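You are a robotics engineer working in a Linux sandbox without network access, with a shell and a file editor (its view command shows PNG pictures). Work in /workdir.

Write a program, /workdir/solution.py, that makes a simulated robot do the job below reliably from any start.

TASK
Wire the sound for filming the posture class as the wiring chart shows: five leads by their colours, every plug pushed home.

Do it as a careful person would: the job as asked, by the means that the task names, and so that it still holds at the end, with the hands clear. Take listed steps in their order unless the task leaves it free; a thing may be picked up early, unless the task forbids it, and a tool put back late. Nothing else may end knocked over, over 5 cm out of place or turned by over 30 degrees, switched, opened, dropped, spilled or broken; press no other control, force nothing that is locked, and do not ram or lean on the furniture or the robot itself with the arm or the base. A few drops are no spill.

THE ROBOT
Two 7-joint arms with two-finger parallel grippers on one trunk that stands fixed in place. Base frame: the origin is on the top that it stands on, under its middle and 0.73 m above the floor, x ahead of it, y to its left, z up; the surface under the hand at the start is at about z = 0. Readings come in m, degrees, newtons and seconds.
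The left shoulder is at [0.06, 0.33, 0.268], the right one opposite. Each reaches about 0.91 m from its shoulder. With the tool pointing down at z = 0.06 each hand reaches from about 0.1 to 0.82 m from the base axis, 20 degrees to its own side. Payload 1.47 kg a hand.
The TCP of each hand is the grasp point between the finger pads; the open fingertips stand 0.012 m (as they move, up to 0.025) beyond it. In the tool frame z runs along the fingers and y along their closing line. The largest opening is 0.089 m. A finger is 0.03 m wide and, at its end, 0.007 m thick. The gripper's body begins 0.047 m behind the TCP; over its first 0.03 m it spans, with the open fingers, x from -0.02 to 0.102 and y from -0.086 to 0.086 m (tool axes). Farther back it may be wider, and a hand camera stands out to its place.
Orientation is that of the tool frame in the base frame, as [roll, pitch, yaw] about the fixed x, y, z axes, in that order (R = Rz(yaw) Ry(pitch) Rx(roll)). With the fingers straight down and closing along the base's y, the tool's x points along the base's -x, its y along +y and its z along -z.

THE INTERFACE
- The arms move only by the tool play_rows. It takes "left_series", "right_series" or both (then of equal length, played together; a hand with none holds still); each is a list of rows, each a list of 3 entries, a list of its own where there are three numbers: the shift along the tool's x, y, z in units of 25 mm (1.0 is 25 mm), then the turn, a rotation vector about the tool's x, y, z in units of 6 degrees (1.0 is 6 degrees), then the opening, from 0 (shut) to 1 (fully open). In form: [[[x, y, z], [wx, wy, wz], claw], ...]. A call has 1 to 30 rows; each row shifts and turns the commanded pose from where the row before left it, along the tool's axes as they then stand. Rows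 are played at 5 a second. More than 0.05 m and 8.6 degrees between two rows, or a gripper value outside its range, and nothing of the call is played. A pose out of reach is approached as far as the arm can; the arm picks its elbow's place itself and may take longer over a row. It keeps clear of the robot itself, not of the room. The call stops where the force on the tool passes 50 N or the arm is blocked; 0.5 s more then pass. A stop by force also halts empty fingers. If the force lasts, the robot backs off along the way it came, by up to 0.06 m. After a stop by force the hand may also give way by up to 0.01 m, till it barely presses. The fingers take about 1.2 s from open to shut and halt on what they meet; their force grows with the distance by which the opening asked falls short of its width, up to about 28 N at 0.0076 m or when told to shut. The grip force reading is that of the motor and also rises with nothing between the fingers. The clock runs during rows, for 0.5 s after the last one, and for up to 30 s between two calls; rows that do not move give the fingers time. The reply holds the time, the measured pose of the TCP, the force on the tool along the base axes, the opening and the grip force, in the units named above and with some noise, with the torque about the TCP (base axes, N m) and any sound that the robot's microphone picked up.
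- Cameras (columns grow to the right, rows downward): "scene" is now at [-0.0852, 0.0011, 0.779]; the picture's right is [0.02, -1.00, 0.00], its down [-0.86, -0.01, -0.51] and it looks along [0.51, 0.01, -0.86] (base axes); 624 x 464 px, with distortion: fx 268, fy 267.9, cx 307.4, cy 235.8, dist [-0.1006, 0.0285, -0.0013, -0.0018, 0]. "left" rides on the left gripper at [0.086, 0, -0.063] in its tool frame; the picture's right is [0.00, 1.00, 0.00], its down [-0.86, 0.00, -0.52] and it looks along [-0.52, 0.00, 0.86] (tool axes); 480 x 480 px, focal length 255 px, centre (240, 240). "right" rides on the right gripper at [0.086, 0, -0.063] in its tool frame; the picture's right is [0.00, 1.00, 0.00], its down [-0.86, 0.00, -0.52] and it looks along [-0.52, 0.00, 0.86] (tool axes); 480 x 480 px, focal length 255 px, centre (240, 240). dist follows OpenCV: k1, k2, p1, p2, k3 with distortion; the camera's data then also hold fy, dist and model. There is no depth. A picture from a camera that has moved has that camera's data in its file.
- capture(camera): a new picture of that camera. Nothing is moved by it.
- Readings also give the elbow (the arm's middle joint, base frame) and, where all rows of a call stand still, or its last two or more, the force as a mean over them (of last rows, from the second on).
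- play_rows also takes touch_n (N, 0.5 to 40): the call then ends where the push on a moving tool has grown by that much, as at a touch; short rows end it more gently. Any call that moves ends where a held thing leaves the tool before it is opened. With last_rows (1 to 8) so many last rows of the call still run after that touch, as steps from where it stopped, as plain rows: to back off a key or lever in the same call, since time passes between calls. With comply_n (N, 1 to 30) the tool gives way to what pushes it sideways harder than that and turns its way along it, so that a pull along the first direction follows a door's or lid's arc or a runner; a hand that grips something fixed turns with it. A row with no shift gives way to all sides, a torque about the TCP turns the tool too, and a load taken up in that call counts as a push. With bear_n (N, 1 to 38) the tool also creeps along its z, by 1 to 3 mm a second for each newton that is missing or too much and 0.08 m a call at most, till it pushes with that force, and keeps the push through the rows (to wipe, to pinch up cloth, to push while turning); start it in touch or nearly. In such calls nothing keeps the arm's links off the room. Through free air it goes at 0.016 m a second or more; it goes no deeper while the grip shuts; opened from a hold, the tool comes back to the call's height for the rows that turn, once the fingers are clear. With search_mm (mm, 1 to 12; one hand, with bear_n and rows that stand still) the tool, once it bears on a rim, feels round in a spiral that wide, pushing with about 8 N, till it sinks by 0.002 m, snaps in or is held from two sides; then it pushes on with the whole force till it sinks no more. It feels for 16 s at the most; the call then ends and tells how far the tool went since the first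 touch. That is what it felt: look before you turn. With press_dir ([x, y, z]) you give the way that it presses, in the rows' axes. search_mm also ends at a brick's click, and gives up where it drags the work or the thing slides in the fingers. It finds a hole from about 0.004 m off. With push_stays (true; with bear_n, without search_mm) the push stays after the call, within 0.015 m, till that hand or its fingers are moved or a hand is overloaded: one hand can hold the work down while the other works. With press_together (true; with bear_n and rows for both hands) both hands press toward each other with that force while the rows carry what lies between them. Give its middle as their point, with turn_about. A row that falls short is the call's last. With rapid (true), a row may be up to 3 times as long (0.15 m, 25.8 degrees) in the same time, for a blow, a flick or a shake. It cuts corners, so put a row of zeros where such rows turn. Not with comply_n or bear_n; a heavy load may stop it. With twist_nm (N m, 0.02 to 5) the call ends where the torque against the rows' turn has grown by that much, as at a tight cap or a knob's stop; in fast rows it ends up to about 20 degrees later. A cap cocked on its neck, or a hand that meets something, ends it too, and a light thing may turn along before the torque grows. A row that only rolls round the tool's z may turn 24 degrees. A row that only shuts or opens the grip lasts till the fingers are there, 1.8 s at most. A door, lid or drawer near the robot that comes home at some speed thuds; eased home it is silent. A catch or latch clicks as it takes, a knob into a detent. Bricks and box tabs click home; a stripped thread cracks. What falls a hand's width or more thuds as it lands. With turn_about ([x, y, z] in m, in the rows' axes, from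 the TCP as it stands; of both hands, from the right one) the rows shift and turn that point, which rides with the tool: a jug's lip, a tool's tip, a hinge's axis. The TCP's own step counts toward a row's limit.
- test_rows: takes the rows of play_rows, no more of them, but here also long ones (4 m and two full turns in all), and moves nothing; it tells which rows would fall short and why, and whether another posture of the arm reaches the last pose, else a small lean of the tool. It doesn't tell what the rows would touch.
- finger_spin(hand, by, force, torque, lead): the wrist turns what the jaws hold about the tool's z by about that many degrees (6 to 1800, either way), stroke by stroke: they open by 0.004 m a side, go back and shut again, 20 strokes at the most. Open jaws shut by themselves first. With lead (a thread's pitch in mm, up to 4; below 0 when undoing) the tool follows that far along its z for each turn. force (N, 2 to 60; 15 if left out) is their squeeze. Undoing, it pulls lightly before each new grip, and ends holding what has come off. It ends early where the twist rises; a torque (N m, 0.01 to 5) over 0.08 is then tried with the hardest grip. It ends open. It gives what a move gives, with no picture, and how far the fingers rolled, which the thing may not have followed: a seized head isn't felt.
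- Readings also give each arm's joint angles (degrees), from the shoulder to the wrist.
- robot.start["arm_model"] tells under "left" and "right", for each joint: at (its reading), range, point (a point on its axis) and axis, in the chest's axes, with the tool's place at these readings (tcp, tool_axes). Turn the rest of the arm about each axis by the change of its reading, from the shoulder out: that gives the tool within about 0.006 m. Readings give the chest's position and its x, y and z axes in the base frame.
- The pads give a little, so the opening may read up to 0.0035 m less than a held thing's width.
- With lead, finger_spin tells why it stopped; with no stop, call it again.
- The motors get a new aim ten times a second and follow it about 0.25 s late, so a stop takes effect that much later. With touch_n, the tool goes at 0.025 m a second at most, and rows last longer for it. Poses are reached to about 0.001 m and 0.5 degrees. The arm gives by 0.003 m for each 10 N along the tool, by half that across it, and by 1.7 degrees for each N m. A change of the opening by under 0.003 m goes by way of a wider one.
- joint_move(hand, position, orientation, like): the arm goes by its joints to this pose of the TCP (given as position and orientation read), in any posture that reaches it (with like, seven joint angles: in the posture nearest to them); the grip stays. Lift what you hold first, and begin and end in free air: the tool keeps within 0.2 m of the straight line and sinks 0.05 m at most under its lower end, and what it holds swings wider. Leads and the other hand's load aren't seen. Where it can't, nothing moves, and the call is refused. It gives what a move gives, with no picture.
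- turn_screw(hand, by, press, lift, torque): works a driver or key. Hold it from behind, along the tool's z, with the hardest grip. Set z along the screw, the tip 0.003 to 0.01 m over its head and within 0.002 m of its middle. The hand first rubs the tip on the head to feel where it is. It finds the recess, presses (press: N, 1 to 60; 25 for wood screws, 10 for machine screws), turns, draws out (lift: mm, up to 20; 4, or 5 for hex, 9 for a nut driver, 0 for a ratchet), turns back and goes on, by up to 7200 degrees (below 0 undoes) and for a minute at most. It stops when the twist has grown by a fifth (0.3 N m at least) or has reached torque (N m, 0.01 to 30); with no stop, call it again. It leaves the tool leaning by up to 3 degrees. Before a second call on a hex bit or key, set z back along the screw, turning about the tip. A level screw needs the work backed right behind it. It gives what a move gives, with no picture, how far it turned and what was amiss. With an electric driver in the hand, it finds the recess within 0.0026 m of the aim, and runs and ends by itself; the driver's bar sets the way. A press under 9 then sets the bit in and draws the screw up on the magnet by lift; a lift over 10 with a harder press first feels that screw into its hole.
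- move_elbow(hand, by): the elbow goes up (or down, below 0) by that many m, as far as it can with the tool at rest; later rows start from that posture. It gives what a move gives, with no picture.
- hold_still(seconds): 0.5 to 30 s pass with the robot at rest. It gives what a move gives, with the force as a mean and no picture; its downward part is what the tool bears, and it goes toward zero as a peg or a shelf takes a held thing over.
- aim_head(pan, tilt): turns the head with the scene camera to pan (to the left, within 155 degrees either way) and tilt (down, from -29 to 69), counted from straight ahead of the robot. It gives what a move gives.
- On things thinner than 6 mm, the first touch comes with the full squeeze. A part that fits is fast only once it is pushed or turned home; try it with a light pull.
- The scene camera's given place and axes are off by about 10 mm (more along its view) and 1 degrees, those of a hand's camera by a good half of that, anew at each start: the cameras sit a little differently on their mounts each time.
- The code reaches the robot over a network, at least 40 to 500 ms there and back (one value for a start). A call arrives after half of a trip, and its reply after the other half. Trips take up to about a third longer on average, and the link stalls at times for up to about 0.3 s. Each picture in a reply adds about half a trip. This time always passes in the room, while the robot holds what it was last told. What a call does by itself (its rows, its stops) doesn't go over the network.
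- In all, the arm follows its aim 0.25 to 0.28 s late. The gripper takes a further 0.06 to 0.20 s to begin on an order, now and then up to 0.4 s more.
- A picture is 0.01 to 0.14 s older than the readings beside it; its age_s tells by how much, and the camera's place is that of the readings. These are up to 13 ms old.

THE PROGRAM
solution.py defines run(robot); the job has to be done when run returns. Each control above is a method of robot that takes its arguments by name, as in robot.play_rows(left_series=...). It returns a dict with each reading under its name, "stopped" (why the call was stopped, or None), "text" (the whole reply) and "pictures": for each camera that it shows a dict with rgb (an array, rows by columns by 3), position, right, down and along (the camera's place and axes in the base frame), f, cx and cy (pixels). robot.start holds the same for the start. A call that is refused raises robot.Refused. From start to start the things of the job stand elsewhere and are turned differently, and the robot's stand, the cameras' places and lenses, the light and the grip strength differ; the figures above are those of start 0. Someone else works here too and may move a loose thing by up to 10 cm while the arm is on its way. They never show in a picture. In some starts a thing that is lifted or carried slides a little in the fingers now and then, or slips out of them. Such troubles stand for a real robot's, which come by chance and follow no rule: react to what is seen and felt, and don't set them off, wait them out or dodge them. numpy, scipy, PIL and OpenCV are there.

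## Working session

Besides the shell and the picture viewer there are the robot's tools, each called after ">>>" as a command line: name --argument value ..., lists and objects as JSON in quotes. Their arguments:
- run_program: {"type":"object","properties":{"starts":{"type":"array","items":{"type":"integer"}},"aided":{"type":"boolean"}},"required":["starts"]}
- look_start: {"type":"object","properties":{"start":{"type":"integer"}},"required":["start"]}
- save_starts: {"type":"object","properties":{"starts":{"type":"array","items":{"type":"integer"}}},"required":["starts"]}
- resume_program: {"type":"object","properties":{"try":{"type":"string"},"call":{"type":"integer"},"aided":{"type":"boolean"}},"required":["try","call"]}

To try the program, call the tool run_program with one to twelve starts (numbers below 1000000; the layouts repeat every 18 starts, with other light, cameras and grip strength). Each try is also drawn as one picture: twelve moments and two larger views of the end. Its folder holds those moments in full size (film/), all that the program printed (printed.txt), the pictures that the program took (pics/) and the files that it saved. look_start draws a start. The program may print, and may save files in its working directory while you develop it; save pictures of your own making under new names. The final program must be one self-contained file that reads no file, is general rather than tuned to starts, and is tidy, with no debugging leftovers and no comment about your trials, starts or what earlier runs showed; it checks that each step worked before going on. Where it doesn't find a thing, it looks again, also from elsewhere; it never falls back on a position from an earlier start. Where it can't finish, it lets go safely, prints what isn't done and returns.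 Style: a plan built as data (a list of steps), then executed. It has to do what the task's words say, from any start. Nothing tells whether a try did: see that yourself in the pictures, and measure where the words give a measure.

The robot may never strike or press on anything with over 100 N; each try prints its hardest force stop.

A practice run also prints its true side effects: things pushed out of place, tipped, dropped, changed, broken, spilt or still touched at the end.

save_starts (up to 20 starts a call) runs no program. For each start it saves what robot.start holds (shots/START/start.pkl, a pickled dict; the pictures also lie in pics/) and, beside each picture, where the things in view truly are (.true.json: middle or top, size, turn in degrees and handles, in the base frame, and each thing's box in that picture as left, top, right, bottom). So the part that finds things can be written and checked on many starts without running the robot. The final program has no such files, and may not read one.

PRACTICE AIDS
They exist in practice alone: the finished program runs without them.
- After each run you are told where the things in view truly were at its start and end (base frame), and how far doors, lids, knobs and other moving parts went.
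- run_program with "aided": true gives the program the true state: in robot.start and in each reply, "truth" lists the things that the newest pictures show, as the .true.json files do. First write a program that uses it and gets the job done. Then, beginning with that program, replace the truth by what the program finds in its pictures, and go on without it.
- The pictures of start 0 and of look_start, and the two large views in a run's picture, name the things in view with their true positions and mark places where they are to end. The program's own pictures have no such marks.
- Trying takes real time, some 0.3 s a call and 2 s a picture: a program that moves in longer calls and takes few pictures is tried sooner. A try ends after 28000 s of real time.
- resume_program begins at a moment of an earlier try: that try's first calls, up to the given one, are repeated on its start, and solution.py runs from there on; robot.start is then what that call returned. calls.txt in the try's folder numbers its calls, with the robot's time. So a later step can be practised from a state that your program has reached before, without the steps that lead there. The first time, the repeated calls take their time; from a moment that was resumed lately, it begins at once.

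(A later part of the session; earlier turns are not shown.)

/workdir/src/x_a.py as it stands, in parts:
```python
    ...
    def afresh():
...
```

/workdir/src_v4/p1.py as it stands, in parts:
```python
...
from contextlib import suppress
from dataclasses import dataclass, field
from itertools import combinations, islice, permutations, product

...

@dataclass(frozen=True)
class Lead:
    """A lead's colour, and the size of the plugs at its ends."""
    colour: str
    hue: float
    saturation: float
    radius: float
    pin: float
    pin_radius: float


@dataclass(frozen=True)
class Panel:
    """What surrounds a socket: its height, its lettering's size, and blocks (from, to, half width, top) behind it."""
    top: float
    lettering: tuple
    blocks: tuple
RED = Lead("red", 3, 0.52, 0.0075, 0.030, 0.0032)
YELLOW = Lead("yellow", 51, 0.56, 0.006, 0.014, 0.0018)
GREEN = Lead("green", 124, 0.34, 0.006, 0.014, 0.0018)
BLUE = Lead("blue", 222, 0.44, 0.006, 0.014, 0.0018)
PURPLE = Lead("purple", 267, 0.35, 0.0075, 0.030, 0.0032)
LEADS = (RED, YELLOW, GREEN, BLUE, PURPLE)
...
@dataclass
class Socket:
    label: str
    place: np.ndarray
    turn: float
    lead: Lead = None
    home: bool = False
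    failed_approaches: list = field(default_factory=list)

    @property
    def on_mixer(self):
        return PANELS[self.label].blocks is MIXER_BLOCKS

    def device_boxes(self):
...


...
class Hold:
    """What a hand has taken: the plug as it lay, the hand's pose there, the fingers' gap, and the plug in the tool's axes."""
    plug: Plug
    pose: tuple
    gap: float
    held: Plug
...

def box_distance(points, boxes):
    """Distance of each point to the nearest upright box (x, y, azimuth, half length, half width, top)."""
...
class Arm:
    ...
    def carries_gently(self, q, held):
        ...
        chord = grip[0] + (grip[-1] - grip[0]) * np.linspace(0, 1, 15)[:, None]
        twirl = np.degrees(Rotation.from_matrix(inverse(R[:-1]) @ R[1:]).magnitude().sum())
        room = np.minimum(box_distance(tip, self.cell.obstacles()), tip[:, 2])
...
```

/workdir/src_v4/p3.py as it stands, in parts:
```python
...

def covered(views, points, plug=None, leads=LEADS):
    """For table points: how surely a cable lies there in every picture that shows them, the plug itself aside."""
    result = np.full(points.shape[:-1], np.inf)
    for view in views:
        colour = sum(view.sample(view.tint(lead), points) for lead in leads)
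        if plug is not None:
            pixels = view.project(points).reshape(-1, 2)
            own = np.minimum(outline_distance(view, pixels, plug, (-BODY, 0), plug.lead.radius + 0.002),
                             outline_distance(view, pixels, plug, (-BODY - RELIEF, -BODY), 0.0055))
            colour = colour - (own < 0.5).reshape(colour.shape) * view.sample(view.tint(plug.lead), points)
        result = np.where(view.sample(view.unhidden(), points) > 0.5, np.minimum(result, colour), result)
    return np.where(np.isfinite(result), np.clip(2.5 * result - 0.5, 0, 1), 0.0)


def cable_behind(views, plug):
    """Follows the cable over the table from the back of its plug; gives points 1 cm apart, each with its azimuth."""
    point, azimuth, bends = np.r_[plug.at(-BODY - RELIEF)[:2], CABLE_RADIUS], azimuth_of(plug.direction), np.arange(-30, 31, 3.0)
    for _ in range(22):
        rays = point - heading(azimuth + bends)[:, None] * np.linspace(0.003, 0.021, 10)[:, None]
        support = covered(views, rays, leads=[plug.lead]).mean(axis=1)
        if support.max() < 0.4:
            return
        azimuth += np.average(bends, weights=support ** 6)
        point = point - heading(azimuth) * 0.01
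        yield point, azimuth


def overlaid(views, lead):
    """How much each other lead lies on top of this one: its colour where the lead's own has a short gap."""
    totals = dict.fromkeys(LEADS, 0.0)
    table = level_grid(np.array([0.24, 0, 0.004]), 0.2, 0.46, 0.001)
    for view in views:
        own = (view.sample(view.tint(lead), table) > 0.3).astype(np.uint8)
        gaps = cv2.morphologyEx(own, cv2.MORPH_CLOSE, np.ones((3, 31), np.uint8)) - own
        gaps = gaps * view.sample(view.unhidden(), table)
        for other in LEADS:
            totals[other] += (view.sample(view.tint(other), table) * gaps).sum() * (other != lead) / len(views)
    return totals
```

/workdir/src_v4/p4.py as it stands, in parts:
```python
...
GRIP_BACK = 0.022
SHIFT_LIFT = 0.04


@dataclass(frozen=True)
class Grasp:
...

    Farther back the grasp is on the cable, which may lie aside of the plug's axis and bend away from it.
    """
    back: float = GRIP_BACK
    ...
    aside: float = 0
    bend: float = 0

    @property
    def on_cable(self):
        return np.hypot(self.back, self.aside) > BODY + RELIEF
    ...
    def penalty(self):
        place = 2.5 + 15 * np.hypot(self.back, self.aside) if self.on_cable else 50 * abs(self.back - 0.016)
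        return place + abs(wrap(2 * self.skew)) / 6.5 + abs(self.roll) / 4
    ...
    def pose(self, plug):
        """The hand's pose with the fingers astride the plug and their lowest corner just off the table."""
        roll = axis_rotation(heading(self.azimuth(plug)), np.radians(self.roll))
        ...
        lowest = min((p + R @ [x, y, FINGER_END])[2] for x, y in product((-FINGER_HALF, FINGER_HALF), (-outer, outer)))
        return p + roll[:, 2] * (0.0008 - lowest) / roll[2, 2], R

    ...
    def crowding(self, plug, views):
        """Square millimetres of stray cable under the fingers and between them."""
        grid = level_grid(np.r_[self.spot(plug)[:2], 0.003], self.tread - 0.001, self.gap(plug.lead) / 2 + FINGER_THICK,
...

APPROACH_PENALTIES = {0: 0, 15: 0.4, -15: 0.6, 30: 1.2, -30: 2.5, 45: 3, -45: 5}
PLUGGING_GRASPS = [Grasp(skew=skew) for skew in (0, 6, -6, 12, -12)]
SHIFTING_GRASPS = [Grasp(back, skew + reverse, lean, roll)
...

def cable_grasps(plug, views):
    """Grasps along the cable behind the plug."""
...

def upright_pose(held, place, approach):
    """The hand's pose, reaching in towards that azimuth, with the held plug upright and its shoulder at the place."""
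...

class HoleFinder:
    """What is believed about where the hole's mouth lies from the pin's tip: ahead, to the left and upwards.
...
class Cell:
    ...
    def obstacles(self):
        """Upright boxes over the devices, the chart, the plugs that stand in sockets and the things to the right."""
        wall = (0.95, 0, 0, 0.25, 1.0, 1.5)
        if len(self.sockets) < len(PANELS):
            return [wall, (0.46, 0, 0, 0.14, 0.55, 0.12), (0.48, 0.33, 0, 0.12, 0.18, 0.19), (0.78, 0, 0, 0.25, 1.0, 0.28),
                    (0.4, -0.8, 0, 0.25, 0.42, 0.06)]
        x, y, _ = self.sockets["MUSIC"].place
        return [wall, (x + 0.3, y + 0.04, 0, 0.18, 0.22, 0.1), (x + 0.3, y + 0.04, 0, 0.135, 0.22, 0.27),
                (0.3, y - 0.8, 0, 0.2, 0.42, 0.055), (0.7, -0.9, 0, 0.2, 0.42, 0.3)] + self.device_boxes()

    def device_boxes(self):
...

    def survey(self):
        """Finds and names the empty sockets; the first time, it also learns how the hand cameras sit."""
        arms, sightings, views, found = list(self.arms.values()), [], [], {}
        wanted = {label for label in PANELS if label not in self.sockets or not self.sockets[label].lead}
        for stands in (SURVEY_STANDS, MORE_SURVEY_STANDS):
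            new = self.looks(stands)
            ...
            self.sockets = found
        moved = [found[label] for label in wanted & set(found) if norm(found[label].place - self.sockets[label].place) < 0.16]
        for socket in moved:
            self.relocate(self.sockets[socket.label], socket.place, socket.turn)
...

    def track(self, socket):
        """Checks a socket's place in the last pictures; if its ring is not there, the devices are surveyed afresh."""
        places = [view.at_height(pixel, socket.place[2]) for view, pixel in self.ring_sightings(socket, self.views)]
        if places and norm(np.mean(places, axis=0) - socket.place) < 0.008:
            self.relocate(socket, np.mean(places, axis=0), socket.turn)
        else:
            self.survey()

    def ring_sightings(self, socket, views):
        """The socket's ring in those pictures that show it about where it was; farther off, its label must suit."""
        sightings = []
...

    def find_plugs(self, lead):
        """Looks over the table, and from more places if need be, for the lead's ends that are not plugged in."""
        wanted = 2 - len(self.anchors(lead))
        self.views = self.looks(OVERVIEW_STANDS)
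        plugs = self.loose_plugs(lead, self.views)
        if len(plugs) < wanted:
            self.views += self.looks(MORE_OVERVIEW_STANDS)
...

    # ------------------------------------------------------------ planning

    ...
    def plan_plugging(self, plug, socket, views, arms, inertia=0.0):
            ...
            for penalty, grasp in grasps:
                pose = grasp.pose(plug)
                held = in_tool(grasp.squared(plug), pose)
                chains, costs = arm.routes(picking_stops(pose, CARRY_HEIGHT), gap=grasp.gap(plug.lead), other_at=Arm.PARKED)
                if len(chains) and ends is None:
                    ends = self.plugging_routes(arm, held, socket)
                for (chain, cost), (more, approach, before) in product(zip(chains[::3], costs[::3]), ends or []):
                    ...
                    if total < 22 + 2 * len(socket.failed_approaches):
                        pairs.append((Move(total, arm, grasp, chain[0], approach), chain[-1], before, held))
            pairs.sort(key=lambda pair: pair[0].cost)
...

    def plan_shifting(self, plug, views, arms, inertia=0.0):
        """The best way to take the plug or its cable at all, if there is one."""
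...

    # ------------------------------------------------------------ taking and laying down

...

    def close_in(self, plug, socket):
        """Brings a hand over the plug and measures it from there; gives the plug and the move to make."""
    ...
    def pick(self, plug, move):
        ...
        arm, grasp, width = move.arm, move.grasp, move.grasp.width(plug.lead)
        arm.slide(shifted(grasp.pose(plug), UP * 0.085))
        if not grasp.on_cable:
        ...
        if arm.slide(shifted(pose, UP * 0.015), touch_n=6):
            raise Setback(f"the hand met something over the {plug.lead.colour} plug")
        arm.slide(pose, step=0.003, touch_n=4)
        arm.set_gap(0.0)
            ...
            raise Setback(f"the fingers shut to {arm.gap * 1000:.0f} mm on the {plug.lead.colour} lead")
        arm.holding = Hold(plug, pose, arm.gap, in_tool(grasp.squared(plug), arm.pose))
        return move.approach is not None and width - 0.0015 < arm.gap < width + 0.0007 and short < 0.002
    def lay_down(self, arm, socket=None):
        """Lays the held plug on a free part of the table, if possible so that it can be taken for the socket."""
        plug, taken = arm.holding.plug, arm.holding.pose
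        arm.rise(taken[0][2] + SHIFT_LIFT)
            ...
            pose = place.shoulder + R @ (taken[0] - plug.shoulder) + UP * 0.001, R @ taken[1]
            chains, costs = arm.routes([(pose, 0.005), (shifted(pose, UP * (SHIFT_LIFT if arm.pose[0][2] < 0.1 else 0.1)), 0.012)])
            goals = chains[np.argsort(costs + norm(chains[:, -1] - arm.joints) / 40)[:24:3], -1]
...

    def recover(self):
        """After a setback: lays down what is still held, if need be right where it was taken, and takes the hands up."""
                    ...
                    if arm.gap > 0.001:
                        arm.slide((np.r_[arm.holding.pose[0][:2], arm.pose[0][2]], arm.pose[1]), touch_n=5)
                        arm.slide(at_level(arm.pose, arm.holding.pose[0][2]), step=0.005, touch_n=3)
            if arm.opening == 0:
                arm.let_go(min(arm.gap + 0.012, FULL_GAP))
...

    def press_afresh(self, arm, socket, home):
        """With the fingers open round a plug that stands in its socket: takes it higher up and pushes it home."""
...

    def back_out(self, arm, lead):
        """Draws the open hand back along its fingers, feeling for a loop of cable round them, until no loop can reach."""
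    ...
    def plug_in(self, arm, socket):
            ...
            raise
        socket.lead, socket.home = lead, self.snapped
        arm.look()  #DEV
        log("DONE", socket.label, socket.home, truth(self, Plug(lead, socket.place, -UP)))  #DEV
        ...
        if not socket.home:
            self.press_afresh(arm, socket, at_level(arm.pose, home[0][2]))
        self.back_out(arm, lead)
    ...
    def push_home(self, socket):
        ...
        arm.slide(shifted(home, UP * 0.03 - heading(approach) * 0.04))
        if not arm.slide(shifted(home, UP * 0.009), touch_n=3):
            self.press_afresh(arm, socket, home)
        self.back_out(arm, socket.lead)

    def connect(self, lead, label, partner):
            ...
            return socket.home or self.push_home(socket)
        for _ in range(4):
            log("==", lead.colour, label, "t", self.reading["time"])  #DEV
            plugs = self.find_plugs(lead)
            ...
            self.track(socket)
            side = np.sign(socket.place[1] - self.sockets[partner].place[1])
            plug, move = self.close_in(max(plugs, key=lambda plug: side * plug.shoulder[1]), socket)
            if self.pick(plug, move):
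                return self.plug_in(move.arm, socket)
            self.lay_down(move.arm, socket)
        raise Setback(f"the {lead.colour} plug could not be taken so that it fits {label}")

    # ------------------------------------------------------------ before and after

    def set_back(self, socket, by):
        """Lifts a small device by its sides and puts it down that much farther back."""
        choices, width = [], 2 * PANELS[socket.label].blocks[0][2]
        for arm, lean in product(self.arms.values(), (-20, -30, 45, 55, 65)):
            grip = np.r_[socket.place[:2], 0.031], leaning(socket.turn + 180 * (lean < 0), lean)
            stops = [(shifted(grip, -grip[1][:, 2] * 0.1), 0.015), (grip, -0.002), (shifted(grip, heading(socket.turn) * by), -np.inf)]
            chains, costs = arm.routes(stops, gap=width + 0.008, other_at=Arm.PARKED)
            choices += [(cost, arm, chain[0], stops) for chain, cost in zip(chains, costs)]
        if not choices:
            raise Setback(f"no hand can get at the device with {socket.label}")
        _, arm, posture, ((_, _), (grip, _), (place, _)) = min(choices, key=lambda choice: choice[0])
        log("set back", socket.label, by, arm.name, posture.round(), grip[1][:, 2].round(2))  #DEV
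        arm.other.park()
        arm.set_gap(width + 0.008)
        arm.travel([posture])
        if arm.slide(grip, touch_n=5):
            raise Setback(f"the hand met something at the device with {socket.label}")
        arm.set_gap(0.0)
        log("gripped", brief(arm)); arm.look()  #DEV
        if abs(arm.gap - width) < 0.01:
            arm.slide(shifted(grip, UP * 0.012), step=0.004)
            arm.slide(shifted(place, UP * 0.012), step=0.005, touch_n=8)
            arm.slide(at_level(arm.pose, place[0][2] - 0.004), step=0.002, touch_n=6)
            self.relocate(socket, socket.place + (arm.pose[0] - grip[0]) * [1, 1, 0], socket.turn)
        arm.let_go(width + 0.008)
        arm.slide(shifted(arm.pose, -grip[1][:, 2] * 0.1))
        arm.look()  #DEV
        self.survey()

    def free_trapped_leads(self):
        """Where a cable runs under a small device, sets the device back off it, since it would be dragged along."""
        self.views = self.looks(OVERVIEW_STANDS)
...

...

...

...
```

View /workdir/v/a.png

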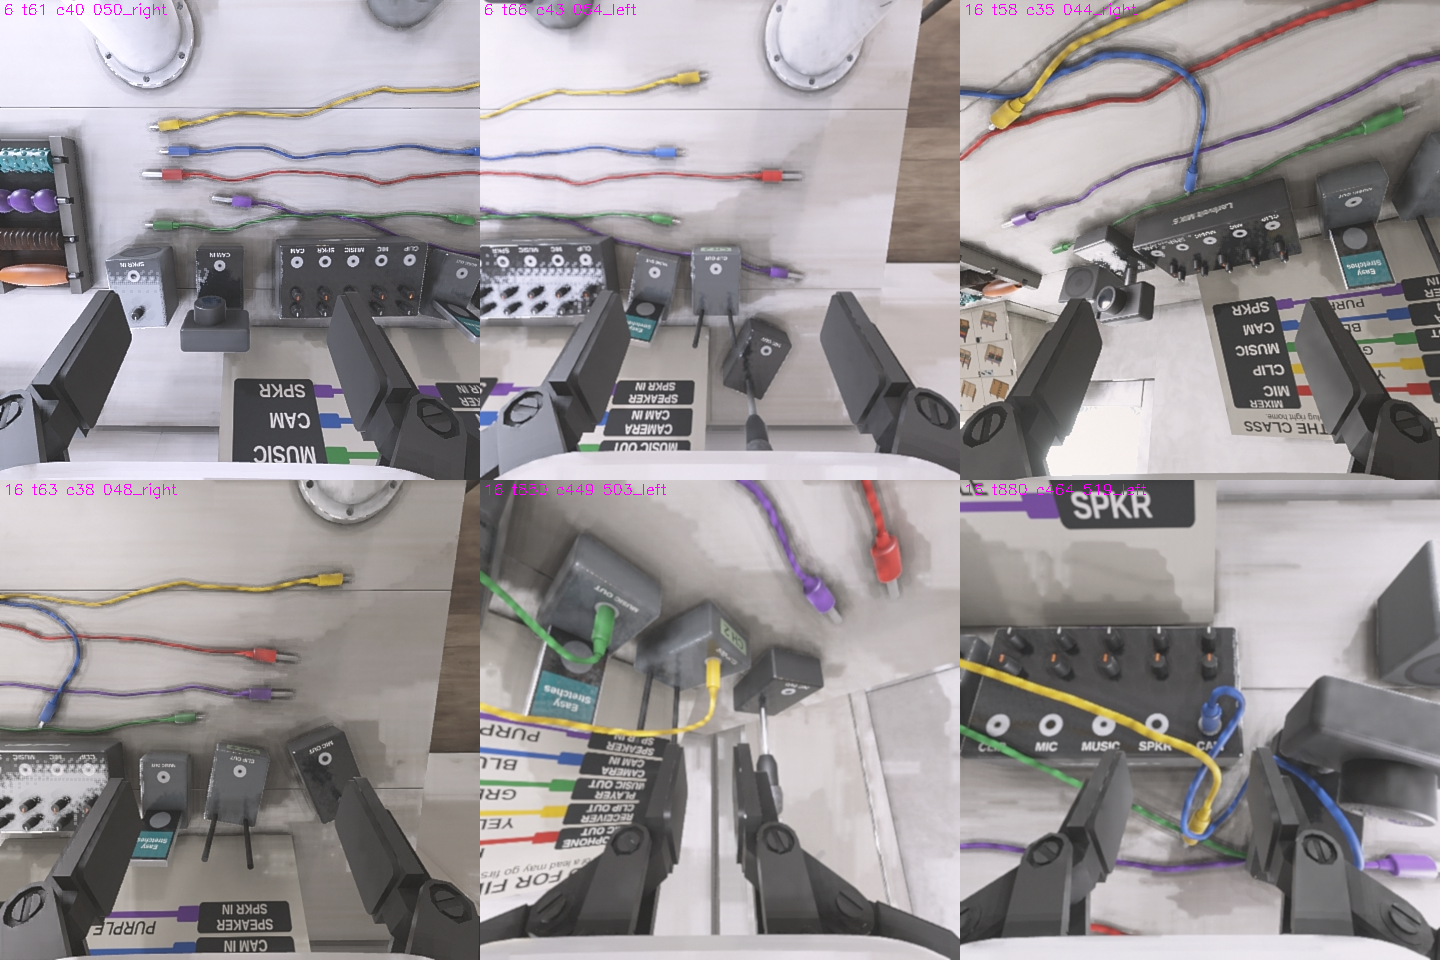

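```bash
cd /workdir && cat > t27.py <<'E'
from replay import *
cell=cell_at(23,4,290); arm=cell.arms['right']; O=cell.arms['left']
def setq(a,q):
    p,R=a.linkage.pose(np.array(q,float)); cell.reading={**cell.reading,a.name+'_joint angles':list(q),a.name+'_position':p,a.name+'_orientation':m.Rotation.from_matrix(R).as_euler('xyz',degrees=True),a.name+'_finger_gap':.055}
setq(O,m.Arm.PARKED)
q,c=arm.options(m.camera_pose((.25,-.21,.38),0,12)); goal=np.array([-15,76,78,122,-118,29,44.])
print('goal',arm.linkage.pose(goal)[0],arm.clearance(goal[None]))
for q0 in [m.Arm.PARKED]+list(q[np.argsort(c)][:30:10]):
    setq(arm,q0); t=time.time(); w=next(arm.ways([goal]),None); print(q0.round(),w and len(w[1]),'%.1f'%(time.time()-t))
Q=q0+(goal-q0)*np.linspace(0,1,15)[:,None]; print(np.c_[arm.linkage.pose(Q)[0],np.array(arm.clearance(Q)).T])
t=time.time(); [arm.line_is_clear(q0,goal) for _ in range(20)]; print((time.time()-t)/20)
# neighbourhood of goal
r=np.random.default_rng(0); V=goal+r.normal(0,15,(200,7)); print(np.mean([arm.line_is_clear(v,goal) for v in V]))
E
python3 t27.py 2>&1 | tail -30
```

```text
goal [0.3132 0.2113 0.1157] (array([0.0312]), array([0.0923]))
[-65. -20.   0. 125.   0.  76.   0.] None 0.5
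[  68.  -32.  -38.  128.   -8.   94. -142.] None 0.5
[ 117.  -76.  -53.  124.  -36.  115. -100.] None 0.5
[ -86.   49.  128.  127.  -21.  100. -124.] 2 0.0
[[ 0.3105 -0.21    0.2922  0.1395  0.0965]
 [ 0.345  -0.1961  0.2797  0.1169  0.1229]
 [ 0.3777 -0.1783  0.268   0.0969  0.1501]
 [ 0.4076 -0.1565  0.257   0.0636  0.1491]
 [ 0.4338 -0.1309  0.2465  0.0341  0.1484]
 [ 0.4552 -0.1015  0.2361  0.0108  0.1479]
 [ 0.471  -0.0687  0.2258 -0.0037  0.1477]
 [ 0.4802 -0.0329  0.2151 -0.009   0.1477]
 [ 0.4821  0.005   0.204  -0.009   0.1479]
 [ 0.4758  0.0441  0.1921 -0.014   0.1484]
 [ 0.461   0.0834  0.1793 -0.002   0.1492]
 [ 0.4371  0.1214  0.1654  0.0194  0.1503]
 [ 0.4043  0.1565  0.1503  0.0204  0.1515]
 [ 0.3627  0.1871  0.1337  0.0219  0.1311]
 [ 0.3132  0.2113  0.1157  0.0312  0.0947]]
0.00037163496017456055
0.8
```

```bash
cd /workdir && python3 - <<'E'
import re
def sub(path, old, new, count=1):
    s=open(path).read(); assert s.count(old)>=1, (path, old[:60]); assert count!=1 or s.count(old)==1, ('many', old[:60]); open(path,'w').write(s.replace(old,new))
def between(path, a, b, new):
    s=open(path).read(); i=s.index(a); j=s.index(b,i); open(path,'w').write(s[:i]+new+s[j:])
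p1,p3,p4='src/p1.py','src/p3.py','src/p4.py'
# ---- p1
sub(p1,'from dataclasses import dataclass, field\n','from dataclasses import dataclass, field, replace\nfrom functools import partial\n')
sub(p1,'''    """A lead's colour, and the size of the plugs at its ends."""
    colour: str
    hue: float
    saturation: float
''','''    """A lead's colour and length, and the size of the plugs at its ends."""
    colour: str
    hue: float
    saturation: float
    length: float
''')
for c,l in (('3, 0.52',.61),('51, 0.56',.49),('124, 0.34',.45),('222, 0.44',.45),('267, 0.35',.54)): sub(p1,c+',',f'{c}, {l},')
sub(p1,'''class Socket:
    label: str
    place: np.ndarray
    turn: float
    lead: Lead = None
    home: bool = False
    failed_approaches: list = field(default_factory=list)
''','''class Socket:
    """A socket, the plug that stands in it, and what has been tried for it so far."""
    label: str
    place: np.ndarray
    turn: float
    lead: Lead = None
    home: bool = False
    proud: float = 0.0
    plug_places: list = field(default_factory=list)
    earlier_moves: list = field(default_factory=list)
    failed_approaches: list = field(default_factory=list)
''')
sub(p1,'''    """What a hand has taken: the plug as it lay, the hand's pose there, the fingers' gap, and the plug in the tool's axes."""
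    plug: Plug
    pose: tuple
''','''    """What a hand has taken: the plug as it lay, the grasp, the fingers' gap, and the plug in the tool's axes."""
    plug: Plug
    grasp: object
''')
sub(p1,'''def box_distance(points''','''def turn_between(R, other):
    return np.degrees(Rotation.from_matrix(inverse(R) @ other).magnitude())


def box_distance(points''')
sub(p1,'twirl = np.degrees(Rotation.from_matrix(inverse(R[:-1]) @ R[1:]).magnitude().sum())','twirl = turn_between(R[:-1], R[1:]).sum()')
# ---- p3
between(p3,'def covered(','def overlaid(','''def covered(views, points, plug=None, leads=LEADS):
    """How surely a cable runs through the points, going by two in three of the pictures that show them; the plug aside."""
    colours = [np.full(points.shape[:-1], np.inf)]
    for view in views:
        colour = sum(view.sample(view.tint(lead), points) for lead in leads)
        if plug is not None:
            pixels = view.project(points).reshape(-1, 2)
            own = np.minimum(outline_distance(view, pixels, plug, (-BODY, 0), plug.lead.radius + 0.002),
                             outline_distance(view, pixels, plug, (-BODY - RELIEF, -BODY), 0.0055))
            colour = colour - (own < 0.5).reshape(colour.shape) * view.sample(view.tint(plug.lead), points)
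        colours.append(np.where(view.sample(view.unhidden(), points) > 0.5, colour, np.inf))
    result = np.take_along_axis(np.sort(colours, axis=0), np.isfinite(colours).sum(axis=0, keepdims=True) // 3, axis=0)[0]
    return np.where(np.isfinite(result), np.clip(2.5 * result - 0.5, 0, 1), 0.0)


def follow_cable(views, lead, point, direction, length):
    """Follows a cable by its colour from a point where it runs in that direction; gives points 1 cm apart.

    Two pictures do not tell its height, so with no more than that it is taken to run level.
    """
    spread, course = np.arange(-0.8, 0.81, 0.05), []
    aside, rise = (grid.reshape(-1, 1) for grid in np.meshgrid(spread, spread if len(views) > 2 else [0.0]))
    while len(course) < length / 0.01:
        left = heading(azimuth_of(direction) + 90)
        fan = unit(direction + aside * left + rise * np.cross(direction, left))
        support = covered(views, point + fan[:, None] * np.linspace(0.003, 0.021, 10)[:, None], leads=[lead]).mean(axis=1)
        if support.max() < 0.35:
            break
        best = fan[np.argmax(support * (fan @ direction))]
        direction = unit((support ** 6 * (fan @ best > 0.95)) @ fan)
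        point = np.maximum(point + direction * 0.01, [-np.inf, -np.inf, CABLE_RADIUS])
        course.append(point)
    return course


def cable_behind(views, plug, length):
    return follow_cable(views, plug.lead, np.r_[plug.at(-BODY - RELIEF)[:2], CABLE_RADIUS], -plug.direction, length)


''')
# ---- p4: grasps
sub(p4,'''SHIFT_LIFT = 0.04
''','''SHIFT_LIFT = 0.04
JUST_OFF = 0.0008
''')
sub(p4,'''    Farther back the grasp is on the cable, which may lie aside of the plug's axis and bend away from it.
''','''    Farther back the grasp is on the cable, which may run aside of the plug's axis, bent away from it and at a higher level.
''')
sub(p4,'''    bend: float = 0

''','''    bend: float = 0
    level: float = JUST_OFF

''')
sub(p4,'place = 2.5 + 15 * np.hypot(self.back, self.aside) if','place = 2.5 + 15 * (np.hypot(self.back, self.aside) + self.level) if')
sub(p4,'''their lowest corner just off the table."""''','''their lowest corner at the grasp's level."""''')
sub(p4,'(0.0008 - lowest)','(self.level - lowest)')
between(p4,'''        """Square millimetres of stray''','APPROACH_PENALTIES','''        """Square millimetres of stray cable under the fingers and between them; at a cable, also of what runs over it."""
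        grid = level_grid(np.r_[self.spot(plug)[:2], self.level + 0.002], self.tread - 0.001,
                          self.gap(plug.lead) / 2 + FINGER_THICK, 0.001, self.azimuth(plug))
        others = set(LEADS) - {plug.lead}
        if self.on_cable:
            return np.mean([covered([view], grid, leads=others).sum() for view in views])
        return (covered(views, grid, leads=others) if self.back > BODY else covered(views, grid, plug)).sum()


''')
between(p4,'def cable_grasps(','def upright_pose','''def cable_grasps(plug, course):
    """Grasps along the course of the cable behind the plug."""
    grasps = []
    for nearer, point, farther in islice(zip(course, course[1:], course[2:]), 0, None, 2):
        offset, bend = point - plug.shoulder, azimuth_of(nearer - farther) - azimuth_of(plug.direction)
        levels = {max(point[2] - sink, JUST_OFF) for sink in (0.008, 0.0017)} if point[2] > 0.008 else {JUST_OFF}
        grasps += [Grasp(-dot(offset, plug.direction), reverse, lean, 0, dot(offset, np.cross(UP, plug.direction)), bend, level)
                   for reverse, lean, level in product((0, 180), (0, 30), levels)]
    return [grasp for grasp in grasps if grasp.on_cable]


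def trailing(end, start, goal):
    """Where the end of a cable comes to lie when a point of it is drawn over the table from the start to the goal."""
    tail, way = (end - start) * [1, 1, 0], (goal - start) * [1, 1, 0]
    angle = 2 * np.arctan(np.tan(angle_about(UP, -way, tail) / 2) * np.exp(-norm(way) / norm(tail)))
    return goal + norm(tail) * heading(azimuth_of(-way) + np.degrees(angle))


''')
between(p4,'@dataclass\nclass Move:','class HoleFinder','''@dataclass
class Move:
    """A planned pick; without an approach the plug is only to be shifted to a better place."""
    cost: float
    arm: Arm
    plug: Plug
    grasp: Grasp
    posture: np.ndarray
    approach: float = None

    def resembles(self, arm, pose):
        p, R = self.grasp.pose(self.plug)
        return arm is self.arm and norm(p - pose[0]) < 0.03 and turn_between(R, pose[1]) < 20


''')
# ---- obstacles
sub(p4,'''        """Upright boxes over the devices, the chart, the plugs that stand in sockets and the things to the right."""
        wall = (0.95, 0, 0, 0.25, 1.0, 1.5)
        if len(self.sockets) < len(PANELS):
            return [wall, (0.46, 0, 0, 0.14, 0.55, 0.12), (0.48, 0.33, 0, 0.12, 0.18, 0.19), (0.78, 0, 0, 0.25, 1.0, 0.28),
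                    (0.4, -0.8, 0, 0.25, 0.42, 0.06)]
''','''        """Upright boxes over the wall, the door, the chart, the things to the right, the devices and their plugs."""
        wall = (0.95, 0, 0, 0.25, 1.0, 1.5)
        if len(self.sockets) < len(PANELS):
            return [wall, (0.82, 0.93, 0, 0.25, 0.5, 1.5), (0.78, 0, 0, 0.25, 1.0, 0.28), (0.4, -0.8, 0, 0.25, 0.42, 0.06),
                    (0.46, 0, 0, 0.14, 0.55, 0.12), (0.48, 0.33, 0, 0.12, 0.18, 0.19)]
''')
sub(p4,'''        return [wall, (x + 0.3, y + 0.04, 0, 0.18, 0.22, 0.1), (x + 0.3, y + 0.04, 0, 0.135, 0.22, 0.27),
                (0.3, y - 0.8, 0, 0.2, 0.42, 0.055), (0.7, -0.9, 0, 0.2, 0.42, 0.3)] + self.device_boxes()
''','''        return [wall, (x + 0.45, y + 0.98, 0, 0.25, 0.5, 1.5),
                (x + 0.3, y + 0.04, 0, 0.18, 0.22, 0.1), (x + 0.3, y + 0.04, 0, 0.135, 0.22, 0.27),
                (0.3, y - 0.8, 0, 0.2, 0.42, 0.055), (0.7, -0.9, 0, 0.2, 0.42, 0.3)] + self.device_boxes()
''')
# ---- survey / track
sub(p4,'''    def survey(self):
        """Finds and names the empty sockets; the first time, it also learns how the hand cameras sit."""
        arms, sightings, views, found = list(self.arms.values()), [], [], {}
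        wanted = {label for label in PANELS if label not in self.sockets or not self.sockets[label].lead}
''','''    def survey(self, wanted):
        """Finds and names the empty sockets, these above all; the first time, it also learns how the hand cameras sit."""
        arms, sightings, views, found = list(self.arms.values()), [], [], {}
''')
sub(p4,'''        moved = [found[label] for label in wanted & set(found) if norm(found[label].place - self.sockets[label].place) < 0.16]
''','''        moved = [socket for label, socket in found.items()
                 if not self.sockets[label].lead and norm(socket.place - self.sockets[label].place) < 0.16]
''')
between(p4,'    def track(self, socket):','    def ring_sightings','''    def track(self, socket):
        """Checks a socket's place in the last pictures; if no ring of its device is where it was, surveys afresh."""
        neighbours = [other for other in self.sockets.values() if other.on_mixer and socket.on_mixer and not other.lead]
        for ring in [socket] + neighbours:
            places = [view.at_height(pixel, ring.place[2]) for view, pixel in self.ring_sightings(ring, self.views)]
            if places and norm(np.mean(places, axis=0) - ring.place) < (0.008 if ring is socket else 0.003):
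                return self.relocate(ring, np.mean(places, axis=0), ring.turn)
        self.survey({socket.label})

''')
between(p4,'    def find_plugs(self, lead):','    # ------------------------------------------------------------ planning','''    def look_over(self):
        self.views = self.looks(OVERVIEW_STANDS)

    def look_further(self):
        if len(self.views) <= 2 * len(OVERVIEW_STANDS):
            self.views += self.looks(MORE_OVERVIEW_STANDS)

    def find_plugs(self, lead):
        """The lead's ends that are not plugged in, from the last look over the table and from more places if need be."""
        wanted = 2 - len(self.anchors(lead))
        if len(self.loose_plugs(lead, self.views)) < wanted:
            self.look_further()
        return self.loose_plugs(lead, self.views)[:wanted]

''')
# ---- planning
sub(p4,'''                pose = grasp.pose(plug)
                held = in_tool(grasp.squared(plug), pose)
''','''                pose = grasp.pose(plug)
                if any(move.resembles(arm, pose) for move in socket.earlier_moves):
                    continue
                held = in_tool(grasp.squared(plug), pose)
''')
sub(p4,'Move(total, arm, grasp, chain[0], approach)','Move(total, arm, plug, grasp, chain[0], approach)')
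between(p4,'    def plan_shifting(','    # ------------------------------------------------------------ taking and laying down','''    def plan_shifting(self, grasps, arms, shunned, plug, views, present):
        """The best of these ways to take the plug or its cable at all; an arm that is present is preferred, and as it stands."""
        ranked = self.ranked(grasps, plug, views, 70)
        for choice, inertia in [([present], 0.02)] * bool(present) + [(arms, 0.0)]:
            best = None
            for (penalty, grasp), arm in product(ranked, choice):
                pose = grasp.pose(plug)
                if best is not None and penalty + 0.5 > best.cost:
                    break
                if any(move.resembles(arm, pose) for move in shunned):
                    continue
                chains, costs = arm.routes(picking_stops(pose, pose[0][2] + SHIFT_LIFT), gap=grasp.gap(plug.lead), other_at=Arm.PARKED)
                costs = costs + penalty + inertia * norm(chains[:, 0] - arm.joints)
                if len(chains) and (best is None or costs.min() < best.cost):
                    best = Move(costs.min(), arm, plug, grasp, chains[costs.argmin(), 0])
            if best:
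                return best
        raise Setback(f"no hand can get at the {plug.lead.colour} lead's end")

    def plan_move(self, socket, plug, views, present):
        """A move into the socket, or else to a better place, unlike those that came to nothing before."""
        arms = list(self.arms.values())
        move = present and self.plan_plugging(plug, socket, views, [present], 0.02) or self.plan_plugging(plug, socket, views, arms)
        return move or self.plan_shifting(SHIFTING_GRASPS + cable_grasps(plug, cable_behind(views, plug, 0.22)),
                                          arms, socket.earlier_moves, plug, views, present)

    def free_places(self, plug, grasp, shunned):
        """Places to lay the plug, clear of cables and within its lead's reach, as (cost, plug), the best first."""
        lead, grip, front = plug.lead, grasp.spot(plug), self.sockets["MUSIC"].place[0] - 0.08
        table = level_grid(np.array([0.24, 0, 0.003]), 0.2, 0.45, 0.003)
        clutter = covered(self.views, table, leads=set(LEADS) - {lead}) + 0.3 * covered(self.views, table, plug, [lead])
        clutter, places = cv2.blur(clutter, (17, 17)), []
        leash = min(0.27, lead.length - norm(grip - plug.shoulder) - 0.11)
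        for row, column, turn in product(range(0, len(table), 6), range(0, table.shape[1], 9), (0, 25, -25, 50, -50, 80, -80)):
            spot, direction = np.r_[table[row, column, :2], lead.radius], heading(azimuth_of(plug.direction) + turn)
            place = Plug(lead, spot + direction * GRIP_BACK, direction)
            goal = grasp.spot(place)
            if (all(0.15 < x < front + 0.02 * beside and abs(y) < 0.38 for beside, (x, y, _) in enumerate((spot, goal)))
                    and all(norm(goal - anchor) < max(leash, norm(grip - anchor) + 0.02) for anchor in self.anchors(lead))):
                if grasp.on_cable:
                    lag = norm((trailing(plug.shoulder, grip, goal) - place.shoulder)[:2]) / 0.007
                else:
                    lag = max(dot(plug.shoulder - place.shoulder, plug.direction), 0) / 0.05
                repeats = sum(norm(place.shoulder - earlier) < 0.04 for earlier in shunned)
                places.append((effort(plug, place) + lag + 8 * repeats + 150 * clutter[row, column], place))
        return sorted(places, key=lambda pair: pair[0])

    def resting_places(self, hold, socket):
        """The free places to try: first those from which the plug goes easily into the socket, then those on the way."""
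        places = self.free_places(hold.plug, hold.grasp, socket.plug_places[:-1] if socket else [])
        rated = ((cost, place, self.plan_plugging(place, socket, [], self.arms.values())) for cost, place in places[:500] if socket)
        handy = sorted(islice(((cost + move.cost, place) for cost, place, move in rated if move), 25), key=lambda pair: pair[0])
        if handy:
            places.sort(key=lambda pair: pair[0] + 2 * effort(pair[1], handy[0][1]))
        return [place for _, place in handy + places[:400]]

''')
between(p4,'    def close_in(self, plug, socket):','        arm.slide(shifted(grasp.pose(plug), UP * 0.085))','''    def close_in(self, plug, plan, record):
        """Brings a hand over the plug and measures it from there; gives the move to make and records those considered."""
        moves = [plan(plug, self.views, None)]
        try:
            for _ in range(3):
                move, arm = moves[-1], moves[-1].arm
                log("move", plug.shoulder.round(3), round(float(azimuth_of(plug.direction))), arm.name, move.grasp, move.approach, round(move.cost, 1), move.posture.round())  #DEV
                arm.other.park()
                arm.set_gap(0.055)
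                arm.travel([move.posture])
                if move.grasp.on_cable:
                    return move
                plug, view = self.look_closely(arm, plug)
                move = plan(plug, [view], arm)
                moves.append(move)
                if move.arm is arm:
                    log("then", move.grasp, move.approach, round(move.cost, 1), round(np.abs(move.posture - arm.joints).max()))  #DEV
                    if np.abs(move.posture - arm.joints).max() > 45:
                        arm.rise(0.2)
                    if np.abs(move.posture - arm.joints).max() > 12:
                        arm.travel([move.posture])
                    return move
                arm.rise(CARRY_HEIGHT)
            raise Setback(f"no steady way to take the {plug.lead.colour} plug was found")
        finally:
            record.append(moves[-1])

    def pick(self, move):
        """Takes the plug; tells whether it sits well enough in the fingers to be plugged in."""
        arm, plug, grasp, width = move.arm, move.plug, move.grasp, move.grasp.width(move.plug.lead)
''')
sub(p4,'''            raise Setback(f"the hand met something over the {plug.lead.colour} plug")
''','''            log("met", ((arm.pose[0] - pose[0]) * 1000).round(), self.reading["stopped"], brief(arm)); arm.look()  #DEV
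            raise Setback(f"the hand met something over the {plug.lead.colour} plug")
''')
sub(p4,'Hold(plug, pose, arm.gap,','Hold(plug, grasp, arm.gap,')
between(p4,'        plug, taken = arm.holding.plug, arm.holding.pose','            chains, costs = arm.routes([(pose, 0.005)','''        plug, grasp = arm.holding.plug, arm.holding.grasp
        arm.rise(grasp.pose(plug)[0][2] + SHIFT_LIFT)
        arm.check_hold()
        for place in self.resting_places(arm.holding, socket):
            pose = replace(grasp, level=JUST_OFF + 0.001).pose(place)
''')
sub(p4,'''                        arm.slide((np.r_[arm.holding.pose[0][:2], arm.pose[0][2]], arm.pose[1]), touch_n=5)
                        arm.slide(at_level(arm.pose, arm.holding.pose[0][2]), step=0.005, touch_n=3)
''','''                        taken, _ = arm.holding.grasp.pose(arm.holding.plug)
                        arm.slide((np.r_[taken[:2], arm.pose[0][2]], arm.pose[1]), touch_n=5)
                        arm.slide(at_level(arm.pose, taken[2]), step=0.005, touch_n=3)
''')
sub(p4,'''    def recover(self):''','''    def draw_out(self, lead, plug, socket):
        """Takes a lead by its cable, wherever that runs, and draws its free end out onto the open table."""
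        self.look_further()
        if self.anchors(lead):
            course = follow_cable(self.views, lead, self.anchors(lead)[0], UP, lead.length)[:9:-1]
            if len(course) > 6:
                plug = Plug(lead, np.r_[course[0][:2], lead.radius], heading(azimuth_of(course[0] - course[4])))
        if plug is None:
            raise Setback(f"the {lead.colour} lead's free end is not to be seen")
        grasps = cable_grasps(plug, course[4:26] if self.anchors(lead) else cable_behind(self.views, plug, 0.22))
        log("draw out", plug.shoulder.round(3), len(grasps), len(self.views), self.anchors(lead) and len(course))  #DEV
        plan = partial(self.plan_shifting, grasps, self.arms.values(), socket.earlier_moves)
        move = self.close_in(plug, plan, socket.earlier_moves)
        self.pick(move)
        self.lay_down(move.arm, socket)

    def recover(self):''')
# ---- seating
between(p4,'    def press_afresh(','    def back_out(','''    def seat(self, arm, socket, home):
        """With the fingers open round a plug that stands in its socket: takes it higher up and pushes it home.

        If it stays a little short, the fingertips first rake the panel beside it, to sweep a cable from under its shoulder.
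        """
        ahead = unit(home[1][:, 2] * [1, 1, 0])
        for stroke in RAKE_STROKES:
            if stroke and socket.proud < 0.007:
                start, end = (shifted(home, ahead * reach - UP * 0.0025) for reach in stroke)
                arm.slide(shifted(start, UP * 0.01), step=0.005, touch_n=4)
                arm.slide(start, step=0.002, touch_n=3)
                arm.slide(at_level(end, arm.pose[0][2]), step=0.002, touch_n=8)
                log("raked", ((arm.pose[0] - home[0]) * 1000).round(1), brief(arm))  #DEV
            arm.slide(shifted(home, UP * (socket.proud + 0.007) + ahead * 0.004), step=0.004, rest=3)
            idle_force = arm.reading("force")
            arm.set_gap(0.0)
            if not socket.lead.radius < arm.gap < 2 * socket.lead.radius + 0.008:
                raise Setback(f"the fingers shut to {arm.gap * 1000:.0f} mm on the plug in {socket.label}")
            self.press(arm, home[0][2] + 0.001, idle_force, 23)
            socket.home, socket.proud = self.snapped, max(arm.pose[0][2] - home[0][2] - 0.006, 0.003)
            log("AFRESH", socket.label, socket.home, round(socket.proud, 4), truth(self, Plug(socket.lead, socket.place, -UP)))  #DEV
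            arm.let_go(2 * socket.lead.radius + 0.009)
            if socket.home:
                return

''')
sub(p4,'''        socket.lead, socket.home = lead, self.snapped
''','''        socket.lead, socket.home, socket.proud = lead, self.snapped, max(arm.pose[0][2] - home[0][2], 0.002)
''')
sub(p4,'self.press_afresh(arm, socket, at_level(arm.pose, home[0][2]))','self.seat(arm, socket, at_level(arm.pose, home[0][2]))')
sub(p4,'''        if not arm.slide(shifted(home, UP * 0.009), touch_n=3):
            self.press_afresh(arm, socket, home)
''','''        if not arm.slide(shifted(home, UP * (socket.proud + 0.007)), touch_n=3):
            self.seat(arm, socket, home)
''')
sub(p4,'''PLUGGING_GRASPS = [''','''RAKE_STROKES = (None, (-0.003, 0.026), (-0.003, 0.032), (0.022, -0.004))
PLUGGING_GRASPS = [''')
between(p4,'        for _ in range(4):\n            log("=="','    def top_first(','''        side = np.sign(socket.place[1] - self.sockets[partner].place[1])
        for _ in range(4):
            log("==", lead.colour, label, "t", self.reading["time"])  #DEV
            self.look_over()
            plug = max(self.find_plugs(lead), key=lambda plug: side * plug.shoulder[1], default=None)
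            self.track(socket)
            socket.plug_places += [plug.shoulder] if plug else []
            if not plug or sum(norm(place - plug.shoulder) < 0.025 for place in socket.plug_places) % 3 == 0:
                self.draw_out(lead, plug, socket)
                continue
            move = self.close_in(plug, partial(self.plan_move, socket), socket.earlier_moves)
            if self.pick(move):
                return self.plug_in(move.arm, socket)
            self.lay_down(move.arm, socket)
        raise Setback(f"the {lead.colour} plug could not be taken so that it fits {label}")

    # ------------------------------------------------------------ before and after

    def grip_device(self, arm, socket):
        """Takes a small device by its sides; gives the hand's pose there."""
        choices, gap = [], 2 * PANELS[socket.label].blocks[0][2] + 0.008
        for lean in (-10, -20, -30):
            grip = np.r_[socket.place[:2], 0.031], leaning(socket.turn + 180, lean)
            stops = [(shifted(grip, -grip[1][:, 2] * 0.1), 0.015), (grip, -0.002)] + [(held_aloft(arm, grip, tilt), -np.inf) for tilt in (0, 30, 60)]
            choices += [(cost, chain[0], grip) for chain, cost in zip(*arm.routes(stops, gap=gap))]
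        if not choices:
            raise Setback(f"no hand can get at the device with {socket.label}")
        _, posture, grip = min(choices, key=lambda choice: choice[0])
        log("grip device", socket.label, arm.name, posture.round(), grip[1][:, 2].round(2))  #DEV
        arm.set_gap(gap)
        arm.travel([posture])
        if arm.slide(grip, touch_n=5):
            raise Setback(f"the hand met something at the device with {socket.label}")
        arm.set_gap(0.0)
        if arm.gap < gap - 0.018:
            raise Setback(f"the fingers missed the device with {socket.label}")
        return grip

    def unwedge(self, socket, plug):
        """Frees a cable that is wedged under a small device: one hand lifts and tilts that, the other tugs the far plug."""
        puller = self.arms[HANDS[int(plug.shoulder[1] < socket.place[1])]]
        holder, pull = puller.other, np.array([-0.05, 0.12 * puller.side, 0])
        self.pick(self.close_in(plug, partial(self.plan_shifting, SHIFTING_GRASPS, [puller], []), []))
        puller.rise(0.075)
        grip, goal = self.grip_device(holder, socket), shifted(puller.pose, pull)
        try:
            holder.slide(shifted(grip, UP * 0.03), step=0.006)
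            for tilt, force in ((0, 4), (50, 8), (65, 10), (65, 14), (80, 14)):
                holder.slide(held_aloft(holder, grip, tilt), step=0.01, touch_n=10)
                stuck = puller.slide(goal, step=0.005, touch_n=force)
                log("tug", tilt, force, stuck, ((puller.pose[0] - goal[0]) * 1000).round(), brief(puller), brief(holder), holder.pose[1][:, 2].round(2)); holder.look()  #DEV
                puller.check_hold()
                if not stuck:
                    break
                puller.slide(shifted(puller.pose, -unit(pull) * 0.025))
        finally:
            holder.slide(held_aloft(holder, grip, 0), step=0.01, touch_n=10)
            holder.slide(shifted(grip, UP * 0.02), step=0.01, touch_n=10)
            holder.slide(shifted(grip, -UP * 0.002), step=0.002, touch_n=7)
            log("put back", ((holder.pose[0] - grip[0]) * 1000).round(), brief(holder))  #DEV
            holder.let_go(holder.gap + 0.008)
            holder.slide(shifted(holder.pose, -grip[1][:, 2] * 0.1))
        holder.rise(0.2)
        holder.park()
        puller.holding.plug.shoulder += (puller.pose[0] - goal[0] + pull) * [1, 1, 0]
        self.lay_down(puller)
        self.survey({socket.label})

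    def wedged_lead(self):
        """The socket of a small device under which a cable runs, with that lead's farther plug; None if there is none."""
        for lead in LEADS:
            plugs = self.find_plugs(lead)
            for plug, socket in product(plugs, self.sockets.values()):
                course = [plug.at(-BODY), plug.at(-BODY - RELIEF)] + cable_behind(self.views, plug, 0.09)
                onward = course[-1] + unit((course[-1] - course[-2]) * [1, 1, 0]) * np.arange(0, 0.115 - 0.01 * len(course), 0.005)[:, None]
                if not socket.on_mixer and (box_distance(onward, socket.device_boxes()[:1]) == 0).any():
                    return socket, max(plugs, key=lambda plug: norm(plug.shoulder - socket.place))
        return None

    def free_leads(self):
        """Sees to it that no lead runs under a small device, which it would drag along."""
        self.look_over()
        wedged = self.wedged_lead()
        if wedged:
            self.unwedge(*wedged)
            self.look_over()
            if self.wedged_lead():
                raise Setback("a lead still runs under a device")

''')
sub(p4,'''        self.views = self.looks(OVERVIEW_STANDS)
        for socket in self.sockets.values():
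            body''','''        self.look_over()
        for socket in self.sockets.values():
            body''')
sub(p4,'''@dataclass
class Move:''','''def held_aloft(arm, grip, tilt):
    """The pose that holds a gripped device up and forward, with its underside tilted towards the other arm."""
    return grip[0] + [-0.06, 0, 0.095], axis_rotation(heading(0), np.radians(-arm.side * tilt)) @ grip[1]


@dataclass
class Move:''')
sub(p4,'Step("find the sockets", Cell.survey)','Step("find the sockets", Cell.survey, (set(PANELS),))')
sub(p4,'Cell.free_trapped_leads','Cell.free_leads')
sub(p4,'ROUNDS, TRIES, TIME_LIMIT = 4, 2, 5000\nTIME_LIMIT = 1900  #DEV','ROUNDS, TRIES, TIME_LIMIT = 4, 4, 4000\nTIME_LIMIT = 2400  #DEV')
E
sed -i 's/+(.C. if g.on_cable else ..)/+(f"C z{g.level*1000:.0f}" if g.on_cable else "")/' src/dev.py; python3 build.py && python3 lint.py | grep -v "unused local" | tail; grep -n "Grasp.__repr__" src/dev.py
```

```text
1828 lines
unused globals {'run'}
foreign attrs on self/arm/cell/socket: set()
11:Grasp.__repr__=lambda g:f'G({g.back*1000:.0f},{g.skew},{g.lean},{g.roll})'+(f"C z{g.level*1000:.0f}" if g.on_cable else "")  #DEV
```

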